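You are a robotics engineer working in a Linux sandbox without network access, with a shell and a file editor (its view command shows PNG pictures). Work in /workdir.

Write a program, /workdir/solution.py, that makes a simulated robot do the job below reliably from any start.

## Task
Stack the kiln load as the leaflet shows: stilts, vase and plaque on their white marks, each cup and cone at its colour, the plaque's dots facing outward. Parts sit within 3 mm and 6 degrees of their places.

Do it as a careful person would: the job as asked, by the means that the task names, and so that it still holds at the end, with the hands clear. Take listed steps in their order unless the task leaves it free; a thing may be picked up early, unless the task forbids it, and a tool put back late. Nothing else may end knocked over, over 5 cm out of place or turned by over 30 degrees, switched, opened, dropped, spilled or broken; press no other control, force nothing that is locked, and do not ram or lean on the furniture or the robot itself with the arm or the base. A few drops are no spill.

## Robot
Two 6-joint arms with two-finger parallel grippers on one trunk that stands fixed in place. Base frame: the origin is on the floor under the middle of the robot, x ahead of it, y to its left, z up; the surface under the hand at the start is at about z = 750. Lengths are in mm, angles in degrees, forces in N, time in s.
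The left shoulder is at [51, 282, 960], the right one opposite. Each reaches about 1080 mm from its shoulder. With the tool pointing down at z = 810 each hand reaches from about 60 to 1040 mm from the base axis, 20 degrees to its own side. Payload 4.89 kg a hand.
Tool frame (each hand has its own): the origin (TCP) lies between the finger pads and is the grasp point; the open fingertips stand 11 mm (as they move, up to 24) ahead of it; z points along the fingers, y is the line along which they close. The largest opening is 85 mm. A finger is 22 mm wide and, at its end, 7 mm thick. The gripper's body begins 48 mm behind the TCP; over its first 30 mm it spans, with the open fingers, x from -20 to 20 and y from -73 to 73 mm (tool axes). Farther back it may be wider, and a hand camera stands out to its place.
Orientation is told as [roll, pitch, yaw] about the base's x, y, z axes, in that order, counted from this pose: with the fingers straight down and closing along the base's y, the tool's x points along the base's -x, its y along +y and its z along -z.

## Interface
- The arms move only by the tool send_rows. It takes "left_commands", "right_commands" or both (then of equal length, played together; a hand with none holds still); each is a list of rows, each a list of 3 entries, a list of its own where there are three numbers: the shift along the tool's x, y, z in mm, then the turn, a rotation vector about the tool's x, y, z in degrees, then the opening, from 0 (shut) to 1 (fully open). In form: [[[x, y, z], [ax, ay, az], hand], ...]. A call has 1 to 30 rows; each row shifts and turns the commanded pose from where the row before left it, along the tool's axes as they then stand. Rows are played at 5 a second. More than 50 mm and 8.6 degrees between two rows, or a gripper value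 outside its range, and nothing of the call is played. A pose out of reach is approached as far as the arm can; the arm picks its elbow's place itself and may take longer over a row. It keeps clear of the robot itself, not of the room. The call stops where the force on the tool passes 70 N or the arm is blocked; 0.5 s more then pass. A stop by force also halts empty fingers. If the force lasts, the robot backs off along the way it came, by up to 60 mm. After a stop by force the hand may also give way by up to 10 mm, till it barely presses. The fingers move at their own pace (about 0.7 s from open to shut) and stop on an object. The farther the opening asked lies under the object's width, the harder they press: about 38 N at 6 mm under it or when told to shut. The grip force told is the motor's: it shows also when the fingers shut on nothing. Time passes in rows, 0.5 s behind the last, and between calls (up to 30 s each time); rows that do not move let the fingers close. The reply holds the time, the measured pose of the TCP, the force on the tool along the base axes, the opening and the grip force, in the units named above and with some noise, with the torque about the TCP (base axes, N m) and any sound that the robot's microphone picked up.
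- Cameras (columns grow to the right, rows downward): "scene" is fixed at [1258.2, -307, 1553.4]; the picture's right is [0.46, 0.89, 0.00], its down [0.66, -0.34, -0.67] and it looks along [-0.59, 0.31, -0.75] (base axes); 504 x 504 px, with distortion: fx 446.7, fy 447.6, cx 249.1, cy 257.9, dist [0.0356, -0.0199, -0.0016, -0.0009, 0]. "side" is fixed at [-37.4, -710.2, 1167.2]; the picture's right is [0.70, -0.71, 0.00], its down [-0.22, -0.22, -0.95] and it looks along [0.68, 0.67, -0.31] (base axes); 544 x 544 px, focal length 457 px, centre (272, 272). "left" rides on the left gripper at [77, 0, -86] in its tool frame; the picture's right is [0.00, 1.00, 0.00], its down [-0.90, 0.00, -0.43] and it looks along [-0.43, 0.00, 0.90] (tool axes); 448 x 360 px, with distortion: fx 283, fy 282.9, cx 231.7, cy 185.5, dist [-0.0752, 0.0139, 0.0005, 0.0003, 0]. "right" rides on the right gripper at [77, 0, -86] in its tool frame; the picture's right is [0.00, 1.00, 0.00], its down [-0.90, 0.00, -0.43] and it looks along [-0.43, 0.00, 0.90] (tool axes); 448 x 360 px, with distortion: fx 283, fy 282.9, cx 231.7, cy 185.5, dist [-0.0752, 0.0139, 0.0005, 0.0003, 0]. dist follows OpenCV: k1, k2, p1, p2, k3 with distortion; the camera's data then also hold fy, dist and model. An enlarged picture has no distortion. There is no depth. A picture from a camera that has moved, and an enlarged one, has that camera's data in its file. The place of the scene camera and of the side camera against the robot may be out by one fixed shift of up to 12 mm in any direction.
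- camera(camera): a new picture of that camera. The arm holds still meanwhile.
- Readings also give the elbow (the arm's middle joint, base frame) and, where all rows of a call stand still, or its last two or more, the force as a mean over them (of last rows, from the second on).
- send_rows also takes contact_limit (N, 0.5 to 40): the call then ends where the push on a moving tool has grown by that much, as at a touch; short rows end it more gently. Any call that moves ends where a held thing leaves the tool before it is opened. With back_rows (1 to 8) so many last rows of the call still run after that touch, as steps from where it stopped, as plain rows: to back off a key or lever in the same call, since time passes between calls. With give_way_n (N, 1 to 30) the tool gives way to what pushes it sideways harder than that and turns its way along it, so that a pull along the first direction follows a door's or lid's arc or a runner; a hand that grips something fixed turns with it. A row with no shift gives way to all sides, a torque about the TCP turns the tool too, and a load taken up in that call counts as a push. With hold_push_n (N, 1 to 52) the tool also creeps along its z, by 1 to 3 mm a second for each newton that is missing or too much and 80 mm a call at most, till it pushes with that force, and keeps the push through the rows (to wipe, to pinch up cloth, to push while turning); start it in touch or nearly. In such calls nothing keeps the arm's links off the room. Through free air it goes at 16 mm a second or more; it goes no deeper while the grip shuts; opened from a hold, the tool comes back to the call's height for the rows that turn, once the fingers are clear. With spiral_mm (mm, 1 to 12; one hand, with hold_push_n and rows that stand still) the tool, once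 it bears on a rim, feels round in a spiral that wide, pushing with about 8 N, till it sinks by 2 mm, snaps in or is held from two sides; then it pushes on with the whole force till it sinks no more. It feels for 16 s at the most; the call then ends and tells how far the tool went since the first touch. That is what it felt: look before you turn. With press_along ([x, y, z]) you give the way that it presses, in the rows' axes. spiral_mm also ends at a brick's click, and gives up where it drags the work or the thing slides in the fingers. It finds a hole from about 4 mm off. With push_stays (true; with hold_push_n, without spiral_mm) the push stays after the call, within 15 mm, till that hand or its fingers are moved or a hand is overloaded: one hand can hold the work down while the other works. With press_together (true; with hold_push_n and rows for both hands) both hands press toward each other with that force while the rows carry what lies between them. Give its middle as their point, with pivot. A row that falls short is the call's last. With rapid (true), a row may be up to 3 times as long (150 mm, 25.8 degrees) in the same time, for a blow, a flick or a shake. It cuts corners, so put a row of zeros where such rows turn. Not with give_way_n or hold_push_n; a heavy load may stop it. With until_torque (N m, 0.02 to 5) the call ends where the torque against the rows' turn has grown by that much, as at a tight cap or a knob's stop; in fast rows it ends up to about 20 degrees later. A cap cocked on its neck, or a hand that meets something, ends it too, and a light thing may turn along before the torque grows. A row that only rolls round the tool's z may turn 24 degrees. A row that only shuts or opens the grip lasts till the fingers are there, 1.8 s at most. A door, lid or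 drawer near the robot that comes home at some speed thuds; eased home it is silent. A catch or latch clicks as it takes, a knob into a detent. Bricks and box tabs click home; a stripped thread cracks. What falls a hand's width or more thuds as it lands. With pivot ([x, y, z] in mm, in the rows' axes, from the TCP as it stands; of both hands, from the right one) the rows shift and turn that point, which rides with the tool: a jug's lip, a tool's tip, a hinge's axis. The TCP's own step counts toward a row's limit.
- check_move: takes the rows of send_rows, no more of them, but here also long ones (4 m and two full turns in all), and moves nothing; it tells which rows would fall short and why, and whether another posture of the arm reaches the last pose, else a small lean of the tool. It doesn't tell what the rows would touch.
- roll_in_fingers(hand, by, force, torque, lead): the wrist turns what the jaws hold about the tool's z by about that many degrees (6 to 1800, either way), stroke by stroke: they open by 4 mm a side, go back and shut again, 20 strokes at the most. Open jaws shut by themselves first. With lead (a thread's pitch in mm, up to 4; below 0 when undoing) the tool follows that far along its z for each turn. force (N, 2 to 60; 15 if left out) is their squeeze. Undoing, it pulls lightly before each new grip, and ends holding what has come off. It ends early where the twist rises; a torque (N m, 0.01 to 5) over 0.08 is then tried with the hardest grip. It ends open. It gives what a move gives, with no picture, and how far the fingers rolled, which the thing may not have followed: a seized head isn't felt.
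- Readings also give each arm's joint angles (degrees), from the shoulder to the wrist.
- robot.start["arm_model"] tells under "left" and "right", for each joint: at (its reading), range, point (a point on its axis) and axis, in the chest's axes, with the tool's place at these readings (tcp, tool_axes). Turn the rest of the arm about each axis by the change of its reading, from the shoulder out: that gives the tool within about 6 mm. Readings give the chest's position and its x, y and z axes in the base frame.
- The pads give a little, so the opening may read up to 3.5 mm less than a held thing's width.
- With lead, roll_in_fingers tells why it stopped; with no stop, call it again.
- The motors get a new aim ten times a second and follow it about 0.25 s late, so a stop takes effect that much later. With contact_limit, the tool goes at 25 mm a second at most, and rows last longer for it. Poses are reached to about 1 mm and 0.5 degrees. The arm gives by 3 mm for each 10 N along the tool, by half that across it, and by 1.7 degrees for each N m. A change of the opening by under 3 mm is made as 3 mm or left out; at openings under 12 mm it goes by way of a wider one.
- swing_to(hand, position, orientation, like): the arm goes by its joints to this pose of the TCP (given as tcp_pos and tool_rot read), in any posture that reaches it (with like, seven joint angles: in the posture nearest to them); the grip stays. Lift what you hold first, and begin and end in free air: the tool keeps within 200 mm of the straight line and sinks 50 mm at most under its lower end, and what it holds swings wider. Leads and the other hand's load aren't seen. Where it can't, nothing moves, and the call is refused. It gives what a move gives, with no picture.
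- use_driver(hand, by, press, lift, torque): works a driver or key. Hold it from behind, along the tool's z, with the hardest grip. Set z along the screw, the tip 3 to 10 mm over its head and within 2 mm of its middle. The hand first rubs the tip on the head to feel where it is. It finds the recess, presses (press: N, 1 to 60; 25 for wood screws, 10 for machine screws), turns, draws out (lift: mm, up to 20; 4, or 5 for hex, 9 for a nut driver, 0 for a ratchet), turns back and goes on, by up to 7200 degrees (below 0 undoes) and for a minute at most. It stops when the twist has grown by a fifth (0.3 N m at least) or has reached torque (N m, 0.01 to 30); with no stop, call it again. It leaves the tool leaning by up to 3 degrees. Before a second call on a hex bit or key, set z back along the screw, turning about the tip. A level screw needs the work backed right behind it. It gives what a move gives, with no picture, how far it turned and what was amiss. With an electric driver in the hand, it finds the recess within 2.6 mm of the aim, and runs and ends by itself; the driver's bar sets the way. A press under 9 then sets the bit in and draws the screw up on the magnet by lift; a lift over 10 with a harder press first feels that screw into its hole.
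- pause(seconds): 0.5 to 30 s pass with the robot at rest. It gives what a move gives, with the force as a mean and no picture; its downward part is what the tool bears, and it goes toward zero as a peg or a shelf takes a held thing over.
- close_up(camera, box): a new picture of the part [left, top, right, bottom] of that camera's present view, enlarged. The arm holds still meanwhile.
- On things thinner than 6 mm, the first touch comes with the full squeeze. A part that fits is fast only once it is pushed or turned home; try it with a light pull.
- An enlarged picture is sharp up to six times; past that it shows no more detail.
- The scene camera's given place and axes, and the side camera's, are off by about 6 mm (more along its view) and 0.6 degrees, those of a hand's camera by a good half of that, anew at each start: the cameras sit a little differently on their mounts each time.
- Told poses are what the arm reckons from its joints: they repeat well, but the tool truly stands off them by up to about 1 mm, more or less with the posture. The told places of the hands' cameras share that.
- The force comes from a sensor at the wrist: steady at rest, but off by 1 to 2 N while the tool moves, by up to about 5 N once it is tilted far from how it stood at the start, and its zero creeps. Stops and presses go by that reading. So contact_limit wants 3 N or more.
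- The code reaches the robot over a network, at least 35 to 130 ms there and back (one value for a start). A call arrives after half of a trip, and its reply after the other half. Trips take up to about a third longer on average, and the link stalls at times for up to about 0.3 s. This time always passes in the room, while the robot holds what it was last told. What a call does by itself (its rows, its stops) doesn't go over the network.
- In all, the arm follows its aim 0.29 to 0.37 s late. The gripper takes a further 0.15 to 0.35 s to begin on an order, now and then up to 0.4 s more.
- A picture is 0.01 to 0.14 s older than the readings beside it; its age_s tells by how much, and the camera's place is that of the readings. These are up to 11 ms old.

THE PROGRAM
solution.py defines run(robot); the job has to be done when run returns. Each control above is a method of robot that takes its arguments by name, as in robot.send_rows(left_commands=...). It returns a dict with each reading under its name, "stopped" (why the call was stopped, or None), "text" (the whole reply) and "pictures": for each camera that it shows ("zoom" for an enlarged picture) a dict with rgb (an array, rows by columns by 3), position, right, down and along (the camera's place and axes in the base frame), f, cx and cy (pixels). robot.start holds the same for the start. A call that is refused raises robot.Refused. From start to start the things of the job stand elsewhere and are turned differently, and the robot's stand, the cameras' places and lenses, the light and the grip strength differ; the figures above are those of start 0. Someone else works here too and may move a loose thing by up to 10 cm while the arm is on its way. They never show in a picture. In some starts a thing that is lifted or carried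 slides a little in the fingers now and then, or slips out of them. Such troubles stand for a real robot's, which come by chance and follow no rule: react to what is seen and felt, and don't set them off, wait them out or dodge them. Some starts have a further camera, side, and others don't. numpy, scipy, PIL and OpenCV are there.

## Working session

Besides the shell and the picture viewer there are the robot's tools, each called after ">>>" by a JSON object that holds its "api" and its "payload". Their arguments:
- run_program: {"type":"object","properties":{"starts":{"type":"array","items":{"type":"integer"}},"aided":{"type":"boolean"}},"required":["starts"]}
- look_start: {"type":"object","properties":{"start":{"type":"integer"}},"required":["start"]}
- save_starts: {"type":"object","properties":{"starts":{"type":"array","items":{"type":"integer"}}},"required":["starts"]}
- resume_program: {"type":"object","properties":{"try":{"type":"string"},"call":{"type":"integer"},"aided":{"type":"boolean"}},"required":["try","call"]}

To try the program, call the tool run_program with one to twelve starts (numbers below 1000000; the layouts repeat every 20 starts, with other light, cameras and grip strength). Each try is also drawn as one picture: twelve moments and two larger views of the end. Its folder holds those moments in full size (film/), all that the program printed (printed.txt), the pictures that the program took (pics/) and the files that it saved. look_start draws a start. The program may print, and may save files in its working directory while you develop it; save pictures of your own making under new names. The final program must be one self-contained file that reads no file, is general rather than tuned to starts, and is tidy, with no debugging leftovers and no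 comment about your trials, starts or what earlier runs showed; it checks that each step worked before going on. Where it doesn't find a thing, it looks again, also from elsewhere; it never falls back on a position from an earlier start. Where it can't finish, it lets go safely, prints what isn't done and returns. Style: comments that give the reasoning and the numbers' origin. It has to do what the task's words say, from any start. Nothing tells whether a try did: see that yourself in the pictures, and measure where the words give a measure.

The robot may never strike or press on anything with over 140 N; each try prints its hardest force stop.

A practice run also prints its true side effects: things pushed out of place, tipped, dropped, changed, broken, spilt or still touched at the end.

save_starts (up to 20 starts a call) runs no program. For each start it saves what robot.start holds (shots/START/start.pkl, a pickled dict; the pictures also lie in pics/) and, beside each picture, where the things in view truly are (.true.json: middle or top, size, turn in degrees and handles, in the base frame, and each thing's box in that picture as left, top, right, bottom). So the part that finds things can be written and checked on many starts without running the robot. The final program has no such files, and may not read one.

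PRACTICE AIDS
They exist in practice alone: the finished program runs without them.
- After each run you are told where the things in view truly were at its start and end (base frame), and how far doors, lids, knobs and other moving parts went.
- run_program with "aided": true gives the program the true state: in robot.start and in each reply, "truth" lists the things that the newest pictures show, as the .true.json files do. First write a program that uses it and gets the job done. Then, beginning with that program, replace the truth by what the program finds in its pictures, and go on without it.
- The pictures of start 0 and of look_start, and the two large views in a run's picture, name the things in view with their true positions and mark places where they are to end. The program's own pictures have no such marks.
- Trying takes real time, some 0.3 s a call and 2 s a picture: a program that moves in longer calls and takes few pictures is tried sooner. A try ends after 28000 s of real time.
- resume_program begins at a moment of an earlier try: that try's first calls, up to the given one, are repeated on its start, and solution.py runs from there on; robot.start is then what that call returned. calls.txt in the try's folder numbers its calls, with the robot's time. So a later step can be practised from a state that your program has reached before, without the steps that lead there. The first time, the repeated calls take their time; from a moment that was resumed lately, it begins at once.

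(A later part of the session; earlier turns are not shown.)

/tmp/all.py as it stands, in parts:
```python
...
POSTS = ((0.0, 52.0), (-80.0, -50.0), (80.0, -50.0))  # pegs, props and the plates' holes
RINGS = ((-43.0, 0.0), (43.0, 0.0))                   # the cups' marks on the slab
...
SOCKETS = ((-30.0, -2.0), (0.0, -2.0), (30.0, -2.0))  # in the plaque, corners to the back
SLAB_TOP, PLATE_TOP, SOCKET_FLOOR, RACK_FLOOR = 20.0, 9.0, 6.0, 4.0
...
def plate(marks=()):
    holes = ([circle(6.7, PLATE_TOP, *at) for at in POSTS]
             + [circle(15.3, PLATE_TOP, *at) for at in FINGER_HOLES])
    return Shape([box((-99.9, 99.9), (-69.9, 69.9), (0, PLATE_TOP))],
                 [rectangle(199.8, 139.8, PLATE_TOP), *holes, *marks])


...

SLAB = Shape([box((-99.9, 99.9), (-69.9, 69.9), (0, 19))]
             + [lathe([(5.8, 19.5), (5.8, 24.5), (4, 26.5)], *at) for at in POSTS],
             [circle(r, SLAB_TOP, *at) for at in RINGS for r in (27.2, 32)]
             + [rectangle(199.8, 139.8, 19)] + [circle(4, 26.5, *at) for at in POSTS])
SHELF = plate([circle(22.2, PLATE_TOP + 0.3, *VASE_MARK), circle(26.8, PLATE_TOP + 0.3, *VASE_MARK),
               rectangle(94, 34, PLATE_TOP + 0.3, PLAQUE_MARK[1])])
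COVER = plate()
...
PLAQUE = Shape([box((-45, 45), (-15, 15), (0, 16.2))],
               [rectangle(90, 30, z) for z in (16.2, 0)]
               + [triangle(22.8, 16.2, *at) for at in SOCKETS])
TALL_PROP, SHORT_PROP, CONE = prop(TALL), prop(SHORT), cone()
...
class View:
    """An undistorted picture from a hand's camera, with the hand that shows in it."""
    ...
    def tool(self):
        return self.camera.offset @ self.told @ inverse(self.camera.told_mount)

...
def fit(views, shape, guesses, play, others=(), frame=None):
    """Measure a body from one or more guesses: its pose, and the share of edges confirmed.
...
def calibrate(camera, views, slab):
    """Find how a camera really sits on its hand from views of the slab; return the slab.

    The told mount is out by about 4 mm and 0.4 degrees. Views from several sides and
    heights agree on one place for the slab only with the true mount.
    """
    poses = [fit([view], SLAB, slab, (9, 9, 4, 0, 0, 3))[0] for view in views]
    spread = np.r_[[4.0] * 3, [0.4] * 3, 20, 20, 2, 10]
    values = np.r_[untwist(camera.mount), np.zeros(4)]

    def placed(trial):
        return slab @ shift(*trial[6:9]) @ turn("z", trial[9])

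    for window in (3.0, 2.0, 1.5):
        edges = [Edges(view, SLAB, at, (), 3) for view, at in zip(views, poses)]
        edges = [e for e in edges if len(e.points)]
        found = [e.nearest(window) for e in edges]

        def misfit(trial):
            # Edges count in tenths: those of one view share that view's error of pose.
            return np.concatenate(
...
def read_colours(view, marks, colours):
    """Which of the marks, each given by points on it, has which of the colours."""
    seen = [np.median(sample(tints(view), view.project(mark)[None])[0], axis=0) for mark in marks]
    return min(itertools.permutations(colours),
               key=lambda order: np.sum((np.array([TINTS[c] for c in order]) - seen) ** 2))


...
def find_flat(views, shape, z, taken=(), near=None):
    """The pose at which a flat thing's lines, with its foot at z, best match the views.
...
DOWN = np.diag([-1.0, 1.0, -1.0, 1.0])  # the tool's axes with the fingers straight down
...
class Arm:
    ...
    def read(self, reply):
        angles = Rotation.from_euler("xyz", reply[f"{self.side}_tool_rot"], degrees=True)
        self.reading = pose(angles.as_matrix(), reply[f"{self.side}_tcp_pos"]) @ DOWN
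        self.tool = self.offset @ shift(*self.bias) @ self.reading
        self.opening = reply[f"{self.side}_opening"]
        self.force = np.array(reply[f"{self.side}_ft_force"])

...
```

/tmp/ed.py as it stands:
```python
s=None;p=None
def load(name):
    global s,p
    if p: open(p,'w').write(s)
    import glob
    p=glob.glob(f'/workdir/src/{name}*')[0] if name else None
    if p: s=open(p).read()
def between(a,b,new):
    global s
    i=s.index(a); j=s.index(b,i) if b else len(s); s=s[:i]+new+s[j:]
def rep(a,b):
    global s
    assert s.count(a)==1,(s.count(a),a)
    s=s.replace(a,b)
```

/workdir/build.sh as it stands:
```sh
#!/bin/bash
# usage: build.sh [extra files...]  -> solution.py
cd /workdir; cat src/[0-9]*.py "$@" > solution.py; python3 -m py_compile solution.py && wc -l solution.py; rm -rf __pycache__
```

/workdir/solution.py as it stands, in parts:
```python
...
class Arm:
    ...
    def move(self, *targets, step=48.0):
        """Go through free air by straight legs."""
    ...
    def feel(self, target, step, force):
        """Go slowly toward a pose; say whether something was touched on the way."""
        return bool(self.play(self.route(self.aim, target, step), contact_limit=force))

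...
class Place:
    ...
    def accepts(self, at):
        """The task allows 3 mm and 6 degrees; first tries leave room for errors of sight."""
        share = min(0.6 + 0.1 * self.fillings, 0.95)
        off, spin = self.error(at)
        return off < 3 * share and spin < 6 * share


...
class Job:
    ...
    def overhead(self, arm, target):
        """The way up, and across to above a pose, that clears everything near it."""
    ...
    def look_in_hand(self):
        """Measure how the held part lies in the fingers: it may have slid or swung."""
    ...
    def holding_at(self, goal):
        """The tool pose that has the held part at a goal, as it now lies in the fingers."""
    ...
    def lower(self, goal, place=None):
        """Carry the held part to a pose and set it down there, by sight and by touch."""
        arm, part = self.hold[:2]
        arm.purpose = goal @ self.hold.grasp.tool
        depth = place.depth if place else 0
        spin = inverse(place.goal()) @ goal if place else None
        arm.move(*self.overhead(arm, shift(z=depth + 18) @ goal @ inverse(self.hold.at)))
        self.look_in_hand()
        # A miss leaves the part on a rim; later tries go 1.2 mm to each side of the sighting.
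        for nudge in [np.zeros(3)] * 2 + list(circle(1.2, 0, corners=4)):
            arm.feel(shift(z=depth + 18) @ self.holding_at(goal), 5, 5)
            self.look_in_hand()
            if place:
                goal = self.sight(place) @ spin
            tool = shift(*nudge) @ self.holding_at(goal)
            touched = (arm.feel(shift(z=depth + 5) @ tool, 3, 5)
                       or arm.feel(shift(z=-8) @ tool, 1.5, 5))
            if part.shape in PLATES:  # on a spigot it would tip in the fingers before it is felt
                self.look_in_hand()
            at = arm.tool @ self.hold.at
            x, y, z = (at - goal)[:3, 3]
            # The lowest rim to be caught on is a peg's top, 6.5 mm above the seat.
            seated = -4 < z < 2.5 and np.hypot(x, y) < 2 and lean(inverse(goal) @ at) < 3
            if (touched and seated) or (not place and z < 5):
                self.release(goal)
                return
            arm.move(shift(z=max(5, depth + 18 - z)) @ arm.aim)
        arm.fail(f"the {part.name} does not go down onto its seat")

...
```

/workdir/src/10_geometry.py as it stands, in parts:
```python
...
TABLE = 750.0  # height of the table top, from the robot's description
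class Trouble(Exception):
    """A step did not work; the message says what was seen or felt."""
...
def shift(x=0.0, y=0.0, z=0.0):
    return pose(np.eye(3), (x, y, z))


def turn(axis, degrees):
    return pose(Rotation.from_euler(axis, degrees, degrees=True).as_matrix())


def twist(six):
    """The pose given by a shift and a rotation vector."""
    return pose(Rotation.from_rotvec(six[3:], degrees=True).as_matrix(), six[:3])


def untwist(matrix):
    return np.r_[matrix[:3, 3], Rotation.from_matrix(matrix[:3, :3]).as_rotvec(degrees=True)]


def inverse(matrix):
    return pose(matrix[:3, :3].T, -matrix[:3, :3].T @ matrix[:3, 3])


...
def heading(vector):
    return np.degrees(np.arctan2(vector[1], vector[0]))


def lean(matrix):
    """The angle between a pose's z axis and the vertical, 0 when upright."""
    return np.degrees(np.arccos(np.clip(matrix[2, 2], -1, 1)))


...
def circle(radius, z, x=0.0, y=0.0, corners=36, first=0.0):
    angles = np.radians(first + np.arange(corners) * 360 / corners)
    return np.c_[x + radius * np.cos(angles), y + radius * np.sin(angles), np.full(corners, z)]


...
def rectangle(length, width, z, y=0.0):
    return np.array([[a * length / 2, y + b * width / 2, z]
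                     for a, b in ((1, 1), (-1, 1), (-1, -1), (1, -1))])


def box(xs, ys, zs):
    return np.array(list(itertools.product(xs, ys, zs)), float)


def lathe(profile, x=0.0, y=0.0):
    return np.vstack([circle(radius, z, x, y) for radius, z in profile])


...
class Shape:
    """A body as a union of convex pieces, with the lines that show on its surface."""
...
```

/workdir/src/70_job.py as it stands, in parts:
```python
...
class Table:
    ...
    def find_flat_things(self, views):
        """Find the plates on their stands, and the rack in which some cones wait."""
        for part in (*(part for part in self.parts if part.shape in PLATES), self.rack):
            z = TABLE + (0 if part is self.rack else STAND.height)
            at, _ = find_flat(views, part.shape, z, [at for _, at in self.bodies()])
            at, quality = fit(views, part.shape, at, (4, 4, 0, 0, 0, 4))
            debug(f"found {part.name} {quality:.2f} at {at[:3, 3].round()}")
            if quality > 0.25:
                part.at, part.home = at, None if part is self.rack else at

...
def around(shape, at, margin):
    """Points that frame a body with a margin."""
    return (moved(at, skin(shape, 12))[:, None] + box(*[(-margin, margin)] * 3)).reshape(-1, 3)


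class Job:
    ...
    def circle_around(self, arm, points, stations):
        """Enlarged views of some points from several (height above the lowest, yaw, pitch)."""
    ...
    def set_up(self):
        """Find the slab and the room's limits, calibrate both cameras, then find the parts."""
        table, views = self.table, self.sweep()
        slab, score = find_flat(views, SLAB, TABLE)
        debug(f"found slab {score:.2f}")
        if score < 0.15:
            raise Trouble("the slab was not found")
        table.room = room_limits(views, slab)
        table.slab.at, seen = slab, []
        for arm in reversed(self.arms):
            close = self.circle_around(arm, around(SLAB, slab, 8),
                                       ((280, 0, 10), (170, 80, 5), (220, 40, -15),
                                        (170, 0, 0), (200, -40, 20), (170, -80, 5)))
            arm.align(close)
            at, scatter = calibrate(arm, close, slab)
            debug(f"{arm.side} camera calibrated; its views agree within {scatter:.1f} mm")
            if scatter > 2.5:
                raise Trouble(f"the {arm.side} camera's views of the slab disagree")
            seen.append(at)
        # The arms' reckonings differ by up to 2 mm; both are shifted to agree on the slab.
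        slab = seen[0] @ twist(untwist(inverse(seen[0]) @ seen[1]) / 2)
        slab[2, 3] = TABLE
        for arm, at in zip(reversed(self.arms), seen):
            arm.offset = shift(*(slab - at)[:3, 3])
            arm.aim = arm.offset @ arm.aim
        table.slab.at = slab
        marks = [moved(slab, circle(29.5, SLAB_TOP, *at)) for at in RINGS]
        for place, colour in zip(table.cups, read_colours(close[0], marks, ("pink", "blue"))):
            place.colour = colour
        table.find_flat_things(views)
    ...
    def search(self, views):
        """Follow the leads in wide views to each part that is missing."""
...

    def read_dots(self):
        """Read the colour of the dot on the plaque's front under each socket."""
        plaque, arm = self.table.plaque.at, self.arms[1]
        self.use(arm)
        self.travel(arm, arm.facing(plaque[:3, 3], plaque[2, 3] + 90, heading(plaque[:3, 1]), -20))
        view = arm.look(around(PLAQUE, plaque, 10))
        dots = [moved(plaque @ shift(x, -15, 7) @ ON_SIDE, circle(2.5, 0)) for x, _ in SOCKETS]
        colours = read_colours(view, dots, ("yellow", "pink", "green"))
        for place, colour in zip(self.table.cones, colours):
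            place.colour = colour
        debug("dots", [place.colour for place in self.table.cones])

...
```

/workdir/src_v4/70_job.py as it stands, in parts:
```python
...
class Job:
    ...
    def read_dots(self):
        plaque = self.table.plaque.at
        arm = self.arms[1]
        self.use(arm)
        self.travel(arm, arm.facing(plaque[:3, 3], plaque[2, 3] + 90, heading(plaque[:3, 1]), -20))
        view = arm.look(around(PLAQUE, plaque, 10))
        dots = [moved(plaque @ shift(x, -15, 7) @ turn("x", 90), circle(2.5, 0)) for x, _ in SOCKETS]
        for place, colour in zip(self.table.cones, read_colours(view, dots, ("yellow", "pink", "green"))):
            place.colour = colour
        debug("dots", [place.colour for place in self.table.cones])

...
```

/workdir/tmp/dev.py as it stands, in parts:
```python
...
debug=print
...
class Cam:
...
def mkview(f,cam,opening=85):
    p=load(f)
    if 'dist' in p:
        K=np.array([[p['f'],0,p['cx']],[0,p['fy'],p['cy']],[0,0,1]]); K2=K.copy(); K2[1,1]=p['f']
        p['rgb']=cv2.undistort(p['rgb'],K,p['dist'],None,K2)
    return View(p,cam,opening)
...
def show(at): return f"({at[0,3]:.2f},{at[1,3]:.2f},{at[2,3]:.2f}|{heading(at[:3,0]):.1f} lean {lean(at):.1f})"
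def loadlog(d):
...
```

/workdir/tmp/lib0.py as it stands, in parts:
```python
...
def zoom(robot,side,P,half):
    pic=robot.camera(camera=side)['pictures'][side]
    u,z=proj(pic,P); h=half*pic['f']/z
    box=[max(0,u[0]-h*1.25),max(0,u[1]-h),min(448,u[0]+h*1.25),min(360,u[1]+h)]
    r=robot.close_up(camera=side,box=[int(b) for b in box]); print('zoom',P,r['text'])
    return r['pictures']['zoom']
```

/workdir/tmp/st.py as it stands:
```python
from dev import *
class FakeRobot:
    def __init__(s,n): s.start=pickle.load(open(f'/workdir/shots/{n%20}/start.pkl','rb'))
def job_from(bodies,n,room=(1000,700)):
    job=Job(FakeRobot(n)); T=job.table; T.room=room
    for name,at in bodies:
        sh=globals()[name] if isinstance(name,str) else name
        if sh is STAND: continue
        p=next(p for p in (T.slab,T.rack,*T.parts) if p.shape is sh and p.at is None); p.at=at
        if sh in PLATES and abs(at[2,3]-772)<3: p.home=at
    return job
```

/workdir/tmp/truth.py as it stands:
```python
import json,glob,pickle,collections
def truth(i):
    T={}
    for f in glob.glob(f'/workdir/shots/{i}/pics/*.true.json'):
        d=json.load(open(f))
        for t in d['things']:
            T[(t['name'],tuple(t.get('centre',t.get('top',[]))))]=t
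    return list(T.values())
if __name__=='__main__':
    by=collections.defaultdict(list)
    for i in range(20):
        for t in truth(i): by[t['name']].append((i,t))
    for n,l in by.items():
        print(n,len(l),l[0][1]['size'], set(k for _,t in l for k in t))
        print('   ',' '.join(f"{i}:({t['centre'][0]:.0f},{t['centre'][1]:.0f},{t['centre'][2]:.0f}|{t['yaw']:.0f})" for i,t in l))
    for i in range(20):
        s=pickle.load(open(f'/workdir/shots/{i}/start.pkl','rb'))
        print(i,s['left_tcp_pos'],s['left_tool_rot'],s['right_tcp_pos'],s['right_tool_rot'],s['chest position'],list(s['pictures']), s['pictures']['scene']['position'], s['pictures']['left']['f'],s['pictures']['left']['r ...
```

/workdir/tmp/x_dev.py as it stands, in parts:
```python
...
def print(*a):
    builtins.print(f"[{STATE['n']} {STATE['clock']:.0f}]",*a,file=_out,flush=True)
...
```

```bash
cd /workdir/tmp && cat > pg2.py <<'EOF'
from dev import *
import glob
for d in sorted(glob.glob('/workdir/runs/02[2-6]_start*'))[::1]:
    V,c=loadlog(d.split('/')[-1])
    wide=V[:12]
    sl,s1=find_flat(wide,SLAB,TABLE); _,s2=find_flat(wide,SLAB,TABLE,[sl])
    sh,h1=find_flat(wide,SHELF,772,[sl]); _,h2=find_flat(wide,SHELF,772,[sl,sh])
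    co,c1=find_flat(wide,COVER,772,[sl,sh]); _,c2=find_flat(wide,COVER,772,[sl,sh,co])
    q=[fit(wide,s,a@turn('z',y),(4,4,0,0,0,4))[1] for s,a in((SHELF,sh),(COVER,co)) for y in (0,180)]+[fit(wide,SHELF,co,(4,4,0,0,0,4))[1]]
    cl=[]
    for v in V:
        for f in v.e['fits']:
            if v.tag=='measure' and f['shape'] in('SHELF','COVER'):
                s=globals()[f['shape']]; o=[(globals()[n],a) for n,a in f['others']]
                cl.append(f"{f['q']:.2f}/{fit([v],s,f['at']@turn('z',180),(6,6,0,0,0,4),o)[1]:.2f}")
    print(d.split('/')[-1],np.round([s1,s2,h1,h2,c1,c2],2),np.round(q,2),' '.join(cl[:4]),flush=True)
EOF
timeout 570 python3 pg2.py
```

```text
022_start1 [0.79 0.38 0.82 0.45 0.69 0.28] [0.87 0.6  0.85 0.73 0.65] 0.93/0.60 0.93/0.60 0.91/0.73 0.95/0.80
022_start10 [0.8  0.42 0.78 0.45 0.69 0.31] [0.88 0.6  0.83 0.71 0.65] 0.96/0.59 0.91/0.60 0.94/0.76 0.96/0.79
022_start12 [0.78 0.38 0.82 0.46 0.7  0.29] [0.9  0.6  0.82 0.69 0.63] 0.95/0.61 0.88/0.55 0.90/0.73 0.96/0.80
022_start3 [0.8  0.42 0.82 0.47 0.71 0.27] [0.87 0.58 0.84 0.72 0.65] 0.96/0.60 0.89/0.58 0.93/0.76 0.95/0.78
022_start4 [0.79 0.39 0.82 0.47 0.72 0.28] [0.88 0.57 0.86 0.75 0.65] 0.94/0.60 0.95/0.62
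022_start5 [0.77 0.35 0.77 0.49 0.74 0.28] [0.84 0.58 0.78 0.67 0.59] 0.94/0.58 0.91/0.58 0.85/0.68 0.88/0.71
022_start6 [0.79 0.39 0.81 0.47 0.71 0.28] [0.88 0.59 0.84 0.71 0.65] 0.96/0.61 0.94/0.61 0.92/0.75 0.95/0.79
022_start8 [0.8  0.4  0.81 0.49 0.74 0.28] [0.89 0.61 0.85 0.73 0.65] 0.94/0.59 0.93/0.58 0.96/0.78 0.95/0.78
023_start11 [0.78 0.39 0.8  0.47 0.7  0.3 ] [0.86 0.59 0.76 0.64 0.57] 0.95/0.60 0.91/0.60 0.93/0.78 0.93/0.77
023_start14 [0.78 0.41 0.79 0.49 0.75 0.28] [0.88 0.6  0.82 0.71 0.62] 0.95/0.61 0.95/0.61 0.95/0.79 0.96/0.79
023_start15 [0.79 0.39 0.8  0.49 0.74 0.29] [0.85 0.56 0.85 0.71 0.65] 0.94/0.59 0.89/0.54
023_start16 [0.8  0.38 0.79 0.45 0.69 0.31] [0.82 0.56 0.75 0.63 0.56] 
023_start17 [0.79 0.37 0.77 0.48 0.73 0.28] [0.88 0.58 0.83 0.7  0.63] 0.96/0.61 0.93/0.61 0.94/0.76 0.96/0.78
023_start18 [0.79 0.38 0.79 0.51 0.76 0.31] [0.89 0.6  0.83 0.7  0.63] 0.98/0.62 0.93/0.62 0.93/0.76 0.86/0.71
023_start19 [0.77 0.38 0.8  0.44 0.67 0.28] [0.87 0.59 0.84 0.72 0.64] 
023_start4 [0.79 0.39 0.82 0.47 0.72 0.29] [0.89 0.58 0.86 0.74 0.65] 0.94/0.60 0.93/0.61 0.90/0.73 0.90/0.73
023_start9 [0.79 0.38 0.79 0.47 0.72 0.29] [0.89 0.59 0.79 0.69 0.6 ] 0.97/0.62 0.92/0.58 0.91/0.78 0.94/0.79
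024_start0 [0.79 0.37 0.8  0.49 0.74 0.29] [0.89 0.59 0.84 0.71 0.64] 0.96/0.62 0.95/0.62 0.94/0.78 0.89/0.74
024_start13 [0.79 0.39 0.79 0.44 0.66 0.3 ] [0.9  0.59 0.84 0.7  0.63] 
024_start15 [0.79 0.39 0.8  0.48 0.73 0.29] [0.84 0.55 0.84 0.71 0.65] 0.91/0.57 0.89/0.55 0.94/0.76 0.96/0.80
024_start16 [0.8  0.39 0.79 0.45 0.69 0.31] [0.82 0.56 0.75 0.63 0.57] 
024_start19 [0.78 0.38 0.8  0.45 0.68 0.29] [0.87 0.59 0.84 0.72 0.64] 0.92/0.60 0.91/0.57 0.96/0.62 0.95/0.62
024_start2 [0.77 0.4  0.8  0.45 0.68 0.29] [0.87 0.58 0.75 0.64 0.57] 0.94/0.60 0.89/0.50 0.94/0.61 0.85/0.69
024_start7 [0.78 0.38 0.78 0.44 0.66 0.29] [0.86 0.57 0.82 0.68 0.62] 0.93/0.59 0.92/0.58 0.93/0.60 0.93/0.77
025_start1 [0.79 0.39 0.82 0.45 0.68 0.29] [0.87 0.61 0.86 0.74 0.65] 0.96/0.61 0.93/0.61 0.90/0.74 0.94/0.79
025_start13 [0.79 0.39 0.8  0.44 0.67 0.29] [0.9  0.6  0.84 0.71 0.64] 0.96/0.60 0.93/0.59 0.92/0.75 0.97/0.80
025_start15 [0.78 0.39 0.81 0.48 0.72 0.29] [0.84 0.56 0.83 0.71 0.64] 0.94/0.59 0.91/0.58
025_start16 [0.8  0.38 0.79 0.45 0.68 0.3 ] [0.82 0.55 0.75 0.64 0.56] 0.93/0.60 0.87/0.57
025_start19 [0.78 0.38 0.8  0.45 0.69 0.28] [0.88 0.6  0.84 0.72 0.64] 0.96/0.61
025_start3 [0.8  0.41 0.81 0.47 0.71 0.27] [0.86 0.58 0.84 0.71 0.65] 0.94/0.59 0.94/0.62 0.92/0.75 0.91/0.74
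025_start4 [0.79 0.39 0.82 0.47 0.72 0.28] [0.88 0.57 0.85 0.73 0.64] 0.94/0.58 0.93/0.59 0.94/0.59 0.96/0.61
025_start5 [0.78 0.36 0.8  0.49 0.74 0.3 ] [0.91 0.62 0.81 0.7  0.62] 0.94/0.59 0.93/0.59 0.93/0.75
026_start15 [0.79 0.39 0.8  0.49 0.74 0.29] [0.84 0.56 0.85 0.72 0.65] 0.92/0.58 0.90/0.55 0.93/0.76 0.97/0.80
```

```bash
cd /workdir && cat > /tmp/e4.py <<'EOF'
exec(open('/tmp/ed.py').read())
load('20')
between('SLAB = Shape([box','SHELF = plate(','''PEGS = Shape([lathe([(5.8, 19.5), (5.8, 24.5), (4, 26.5)], *at) for at in POSTS],
             [circle(4, 26.5, *at) for at in POSTS])
SLAB = Shape([box((-99.9, 99.9), (-69.9, 69.9), (0, 19)), *PEGS.pieces],
             [circle(r, SLAB_TOP, *at) for at in RINGS for r in (27.2, 32)]
             + [rectangle(199.8, 139.8, 19), *PEGS.lines])
''')
load('30')
rep('''    poses = [fit([view], SLAB, slab, (9, 9, 4, 0, 0, 3))[0] for view in views]
    spread =''','''    poses = [fit([view], SLAB, slab, (9, 9, 4, 0, 0, 3))[0] for view in views]
    # Only the pegs tell the slab's front from its back, and wide views hardly show them.
    # Close ones confirm half of their edges the right way round, and a tenth the wrong way.
    front = max(np.eye(4), turn("z", 180), key=lambda end: sum(
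        fit([view], PEGS, at @ end, (1, 1, 0, 0, 0, 0))[1] for view, at in zip(views, poses)))
    slab, poses = slab @ front, [at @ front for at in poses]
    spread =''')
load('70')
rep('''        if score < 0.15:
            raise Trouble("the slab was not found")''','''        if score < 0.5:  # the slab scores about 0.8, the plates 0.4
            raise Trouble("the slab was not found")''')
rep('''        slab = seen[0] @ twist(untwist(inverse(seen[0]) @ seen[1]) / 2)
''','''        difference = untwist(inverse(seen[0]) @ seen[1])
        if np.linalg.norm(difference) > 8:
            raise Trouble("the two hands' cameras disagree about the slab")
        slab = seen[0] @ twist(difference / 2)
''')
rep('''            at, quality = fit(views, part.shape, at, (4, 4, 0, 0, 0, 4))
            debug(f"found {part.name}''','''            at, quality = fit(views, part.shape, [at, at @ turn("z", 180)], (4, 4, 0, 0, 0, 4))
            debug(f"found {part.name}''')
between('''        plaque, arm = self.table.plaque.at, self.arms[1]''','''        dots = [''','''        plaque = self.table.plaque.at
        views = self.circle_around(self.arms[1], around(PLAQUE, plaque, 10),
                                   [(100, heading(plaque[:3, 1]), -20)])
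        if not views:
            raise Trouble("the camera has no room in front of the plaque's dots")
''')
rep('''read_colours(view, dots, (''','''read_colours(views[0], dots, (''')
load(None)
EOF
python3 /tmp/e4.py; ./final.sh; cd tmp; cat > pg3.py <<'EOF'
from dev import *
import glob
fs=sorted(glob.glob('/workdir/runs/027_start108/pics/*zoom.png'))
cams=[Cam(),Cam()]
wide=[mkview(f,cams[i//6]) for i,f in enumerate(fs[:12])]
slab,s=find_flat(wide,SLAB,TABLE); print(show(slab),s)
for cam,part in((cams[1],fs[12:18]),(cams[0],fs[18:24])):
    close=[mkview(f,cam) for f in part]; t=time.time()
    at,sc=calibrate(cam,close,slab); print(show(at),sc,time.time()-t)
# dots pose
from st import *
for d in sorted(glob.glob('/workdir/runs/02[236]_start*')):
    V,c=loadlog(d.split('/')[-1]); v=[v for v in V if v.tag=='read_dots']
    if not v: continue
    k=V.index(v[0]); w=V[k-3]
    f=[f for u in V[k:k+2] for f in u.e['fits']][0]
    job=job_from(f['others'],int(d.split('start')[-1])); arm=job.arms[1]; pl=job.table.plaque.at
    job.use=lambda a:None; got=[]; job.travel=lambda a,t:got.append(t); arm.look=lambda p:0
    job.circle_around(arm,around(PLAQUE,pl,10),[(100,heading(pl[:3,1]),-20)])
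    print(d.split('/')[-1],untwist(inverse(v[0].e['tool'])@got[0]).round(1),flush=True)
EOF
timeout 570 python3 pg3.py
```

```text
1919 lines; long: []
never used: set()
(698.00,0.00,750.00|88.0 lean 0.0) 0.7545859813690186
(700.92,0.45,749.01|-90.0 lean 0.0) 0.2721362358211545 1.14105224609375
(699.93,-0.59,751.76|-90.2 lean 0.0) 0.40781223545515866 1.192178726196289
022_start1 [-6.5 -0.8  2.1  0.2  0.2  0.1]
022_start10 [-6.3  0.6  1.9  0.3 -0.2 -0.4]
022_start12 [-4.9 -0.4  1.8 -0.1  0.2 -0.1]
022_start3 [-6.   0.1  1.8  0.2 -0.1 -0. ]
022_start4 [-6.2  1.2  1.8 -0.  -0.2  0.1]
022_start5 [-6.2  0.4  1.9 -0.2 -0.  -0.1]
022_start6 [-5.6 -0.7  2.6 -0.   0.1 -0.1]
022_start8 [-7.3  0.1  2.4  0.1  0.2 -0. ]
023_start11 [-7.9 -1.4  1.6 -0.   0.1  0.1]
023_start14 [-7.  -1.5  3.2 -0.1 -0.1 -0.2]
023_start17 [-7.1 -1.2  2.8  0.  -0.3 -0.1]
023_start18 [-4.8 -0.1  2.1  0.2  0.1  0.1]
023_start4 [-6.  -0.1  1.5 -0.   0.1 -0.1]
023_start9 [-7.1 -1.   2.9 -0.1 -0.2  0.1]
026_start15 [-7.6  0.3  2.1  0.3  0.2 -0. ]
026_start16 [-6.9 -0.8  2.6  0.1  0.  -0.5]
026_start19 [-6.1 -0.1  2.   0.1  0.1  0.2]
026_start35 [-8.9 -0.9  3.3 -0.1  0.2 -0.1]
026_start36 [-6.  -0.8  2.  -0.  -0.1 -0.2]
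026_start39 [-5.6  0.7  2.4  0.2  0.1  0. ]
```

```bash
cd /workdir/tmp && cat > pb.py <<'EOF'
from dev import *
import glob
rows=[]
for d in sorted(glob.glob('/workdir/runs/02[236]_start*')):
    L=pickle.load(open(d+'/log.pkl','rb'))
    F=[(e,f) for e in L for f in e['fits'][:1]]
    out=[]
    for i,(e,f) in enumerate(F):
        if e['tag']=='sight' and f['shape']=='PLAQUE' and i+1<len(F) and F[i+1][0]['tag']=='measure':
            e2,f2=F[i+1]; hand=F[i-1]
            goal=min((f['at']@shift(*s,6) for s in SOCKETS),key=lambda g:np.linalg.norm((g-f2['at'])[:3,3]))
            dlt=(f2['at']-goal)[:3,3]; tool=e['tool']
            yaw=heading((tool@DOWN)[:3,0]); R=turn('z',-yaw)[:3,:3]
            # plaque as the same later view shows it
            V=View(dict(rgb=e2['rgb'],f=e2['f'],cx=e2['c'][0],cy=e2['c'][1],right=e2['told'][:3,0],down=e2['told'][:3,1],along=e2['told'][:3,2],position=e2['told'][:3,3]),Cam(),e2['opening'])
            for k in ('mount','offset','told_mount'): setattr(V.camera,k,e2[k])
            o=[(globals()[n],a) for n,a in f2['others'] if n!='PLAQUE']+[(CONE,f2['at'])]
            p,q=fit([V],PLAQUE,f['at'],(3,3,0,0,0,2),o)
            mv=(p-f['at'])[:3,3]
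            rows.append(np.r_[yaw,180-lean(tool),dlt[:2],(R@dlt)[:2],mv[:2],(R@mv)[:2],e['side']=='left'])
            out.append(f"{e['side'][0]} y{yaw:4.0f} p{180-lean(tool):2.0f} cone {(R@dlt)[:2].round(1)} plq {(R@mv)[:2].round(1)}")
    print(d.split('/')[-1][4:],' | '.join(out))
rows=np.array(rows); print(rows.mean(0),rows.std(0))
EOF
timeout 570 python3 pb.py
```

```text
start1 l y -30 p 1 cone [2.2 1.5] plq [0.5 0.4]
start10 
start12 
start3 
start4 
start5 
start6 
start8 
start11 r y  28 p 1 cone [-1.  -0.3] plq [-0.6 -0.1] | r y  90 p10 cone [-1.2 -0.3] plq [-0.9 -0.5] | r y  91 p10 cone [-1.  -0.8] plq [-0.6 -0.2]
start14 r y -30 p 1 cone [-0.3 -0. ] plq [-0.1  0. ] | r y  90 p10 cone [ 0.3 -0.2] plq [-0.  -0.3] | r y  90 p 9 cone [-0.4  0.1] plq [ 0.2 -0.1]
start15 
start16 
start17 r y  29 p 0 cone [-0.1 -0.1] plq [-0.2  0.2] | r y -90 p10 cone [-0.9  0. ] plq [-0.7  0.4] | r y  92 p13 cone [-1.  -0.2] plq [-0.7 -0.1]
start18 r y  30 p 1 cone [-1.1  0.2] plq [-0.7  0.2] | r y -92 p10 cone [ 0.3 -0.1] plq [ 0.1 -0.1] | r y  92 p 9 cone [-0.4  0.3] plq [-0.2  0. ]
start19 
start4 r y  30 p 0 cone [-1.1  0.8] plq [-0.6  0.7] | r y -90 p20 cone [-0.5 -0.2] plq [-0.1 -0.1] | r y  91 p10 cone [-0.6 -0.3] plq [-0.3 -0.2]
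start9 r y  28 p 1 cone [-0.5 -0.3] plq [-0.   0.1] | r y  90 p12 cone [-0.8  0.1] plq [-0.3 -0.1] | r y  90 p10 cone [-0.8 -0.4] plq [-0.5 -0. ]
start15 r y -30 p 0 cone [-0.  -0.4] plq [-0.2 -0.1] | r y  91 p10 cone [0.3 0.4] plq [ 0.5 -0. ] | r y  90 p10 cone [-1.3 -0.2] plq [-1.  -0.4]
start16 r y  29 p 0 cone [-0.3  0.7] plq [-0.2  0.6] | r y -91 p10 cone [-0.8 -0.2] plq [0.4 0.2] | r y -92 p 9 cone [-1.7  0.4] plq [-1.2  0.6]
start19 r y  30 p 0 cone [-0.5  0.5] plq [-0.2  0.4] | r y -91 p10 cone [-0.7  0. ] plq [-0.   0.3] | r y  91 p10 cone [-0.9 -0. ] plq [-0.5 -0.3]
start35 r y -30 p 0 cone [ 0.3 -0.7] plq [ 0.1 -0.1] | r y  90 p10 cone [-1.5  0.3] plq [-1.1 -0.1] | r y  90 p10 cone [-0.2  0.3] plq [-0.1  0. ]
start36 r y  29 p 1 cone [-0.3  0.4] plq [-0.  -0.1] | r y -91 p10 cone [-0.4  0.4] plq [-0.3  0.2] | r y -92 p10 cone [ 0.1 -0.2] plq [ 0.1 -0.2]
start39 r y  29 p 0 cone [-1.2  0. ] plq [-0.6  0.1] | r y -91 p10 cone [-0.   0.1] plq [0. 0.] | r y  90 p10 cone [-2.  -0.2] plq [-1.5 -0.5]
[18.39  6.97 -0.08 -0.24 -0.54  0.03  0.02 -0.13 -0.3   0.02  0.03] [72.81  5.1   0.63  0.73  0.72  0.42  0.35  0.49  0.45  0.29  0.16]
```

```bash
cd /workdir; cd tmp; cat > pc.py <<'EOF'
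import glob,pickle,re,numpy as np
R=[]
for d in sorted(glob.glob('/workdir/runs/02[23456]_start*')):
    T={t['name']:t for t in pickle.load(open(d+'/end.pkl','rb'))}
    if 'cone plaque' not in T or T['cone plaque']['centre'][2]<860 or T['kiln cover']['centre'][2]<930: continue
    L=open(d+'/log.txt').read().splitlines()
    def last(k,first=False):
        x=[l for l in L if k in l and 'off' in l]
        return np.array(re.search(r'\[([-\d\. ]+)\]$',x[0 if first else -1]).group(1).split(),float)
    sh=np.array(T['kiln shelf']['centre'][:2]); s=np.round(sh/50)*50
    pl=np.array(T['cone plaque']['centre'][:2])-s-(-46,0); va=np.array(T['unfired green vase']['centre'][:2])-s-(32,68)
    cs=[]
    for n,y in(('yellow',30),('pink',0)):
        t=T[n+' witness cone']; a=np.radians(t['yaw']+90); cs+=list(np.array(t['centre'][:2])-2.33*np.array([np.cos(a),np.sin(a)])-s-(-48,y))
    R.append(np.r_[sh-s,pl,last('inspected plaque',1),last('inspected plaque'),va,last('inspected vase'),cs])
R=np.array(R); np.set_printoptions(precision=2,suppress=True,linewidth=200)
print(len(R),'shelf | plaque true | insp first | insp last | vase true | insp | yellow | pink'); print(R.mean(0)); print(R.std(0))
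print('plaque true-rel minus insp',(R[:,2:4]-R[:,0:2]-R[:,6:8]).mean(0),(R[:,2:4]-R[:,0:2]-R[:,6:8]).std(0))
print('plaque abs minus insp',(R[:,2:4]-R[:,6:8]).mean(0),(R[:,2:4]-R[:,6:8]).std(0))
print(np.sort(np.linalg.norm(R[:,6:8],axis=1)))
EOF
python3 pc.py; python3 - <<'EOF'
import json
t=json.load(open('/workdir/shots/0/pics/000_scene.true.json'))
print(type(t), (t if isinstance(t,list) else list(t.items()))[13] if isinstance(t,list) else t.keys())
EOF
```

```text
27 shelf | plaque true | insp first | insp last | vase true | insp | yellow | pink
[ 0.33  0.11  0.3  -0.37  0.26  0.01  0.21 -0.33  0.41 -0.19  0.26 -0.2  -0.07 -0.37  0.34 -0.4 ]
[0.47 0.57 0.85 0.73 0.57 0.43 0.68 0.65 0.73 0.67 0.45 0.3  1.09 0.87 0.93 0.96]
plaque true-rel minus insp [-0.24 -0.16] [0.4  0.44]
plaque abs minus insp [ 0.09 -0.04] [0.48 0.54]
[0.1  0.3  0.36 0.5  0.51 0.57 0.58 0.61 0.72 0.78 0.78 0.78 0.81 0.82 0.89 0.9  1.   1.12 1.17 1.2  1.21 1.24 1.3  1.32 1.49 1.77 2.02]
<class 'dict'> dict_keys(['time_s', 'things'])
```

```bash
cd /workdir && cat > /tmp/e5.py <<'EOF'
exec(open('/tmp/ed.py').read())
load('70')
rep('''        share = min(0.6 + 0.1 * self.fillings, 0.95)
''','''        share = min(0.6 + 0.1 * self.fillings, 0.95)
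        if self.shape is PLAQUE:  # its error passes on to the cones, which add 0.6 mm
            share -= 0.2
''')
rep('''        arm.move(*self.overhead(arm, shift(z=depth + 18) @ goal @ inverse(self.hold.at)))
        self.look_in_hand()
''','''        # A part that only has to be set right isn't lifted to where it could fall far.
        near = np.linalg.norm(untwist(inverse(part.at) @ goal)) < 10
        hover = depth + (8 if near else 18)
        if near:
            arm.move(shift(z=hover) @ arm.aim)
        else:
            arm.move(*self.overhead(arm, shift(z=hover) @ goal @ inverse(self.hold.at)))
        self.look_in_hand()
''')
rep('''arm.feel(shift(z=depth + 18) @ self.holding_at(goal), 5, 5)''','''arm.feel(shift(z=hover) @ self.holding_at(goal), 5, 5)''')
rep('''arm.move(shift(z=max(5, depth + 18 - z)) @ arm.aim)''','''arm.move(shift(z=max(5, hover - z)) @ arm.aim)''')
load(None)
EOF
python3 /tmp/e5.py; ./final.sh; cp solution.py tmp/final_a.py; ./build.sh tmp/x_dev.py
```

```text
1927 lines; long: []
never used: set()
2009 solution.py
```

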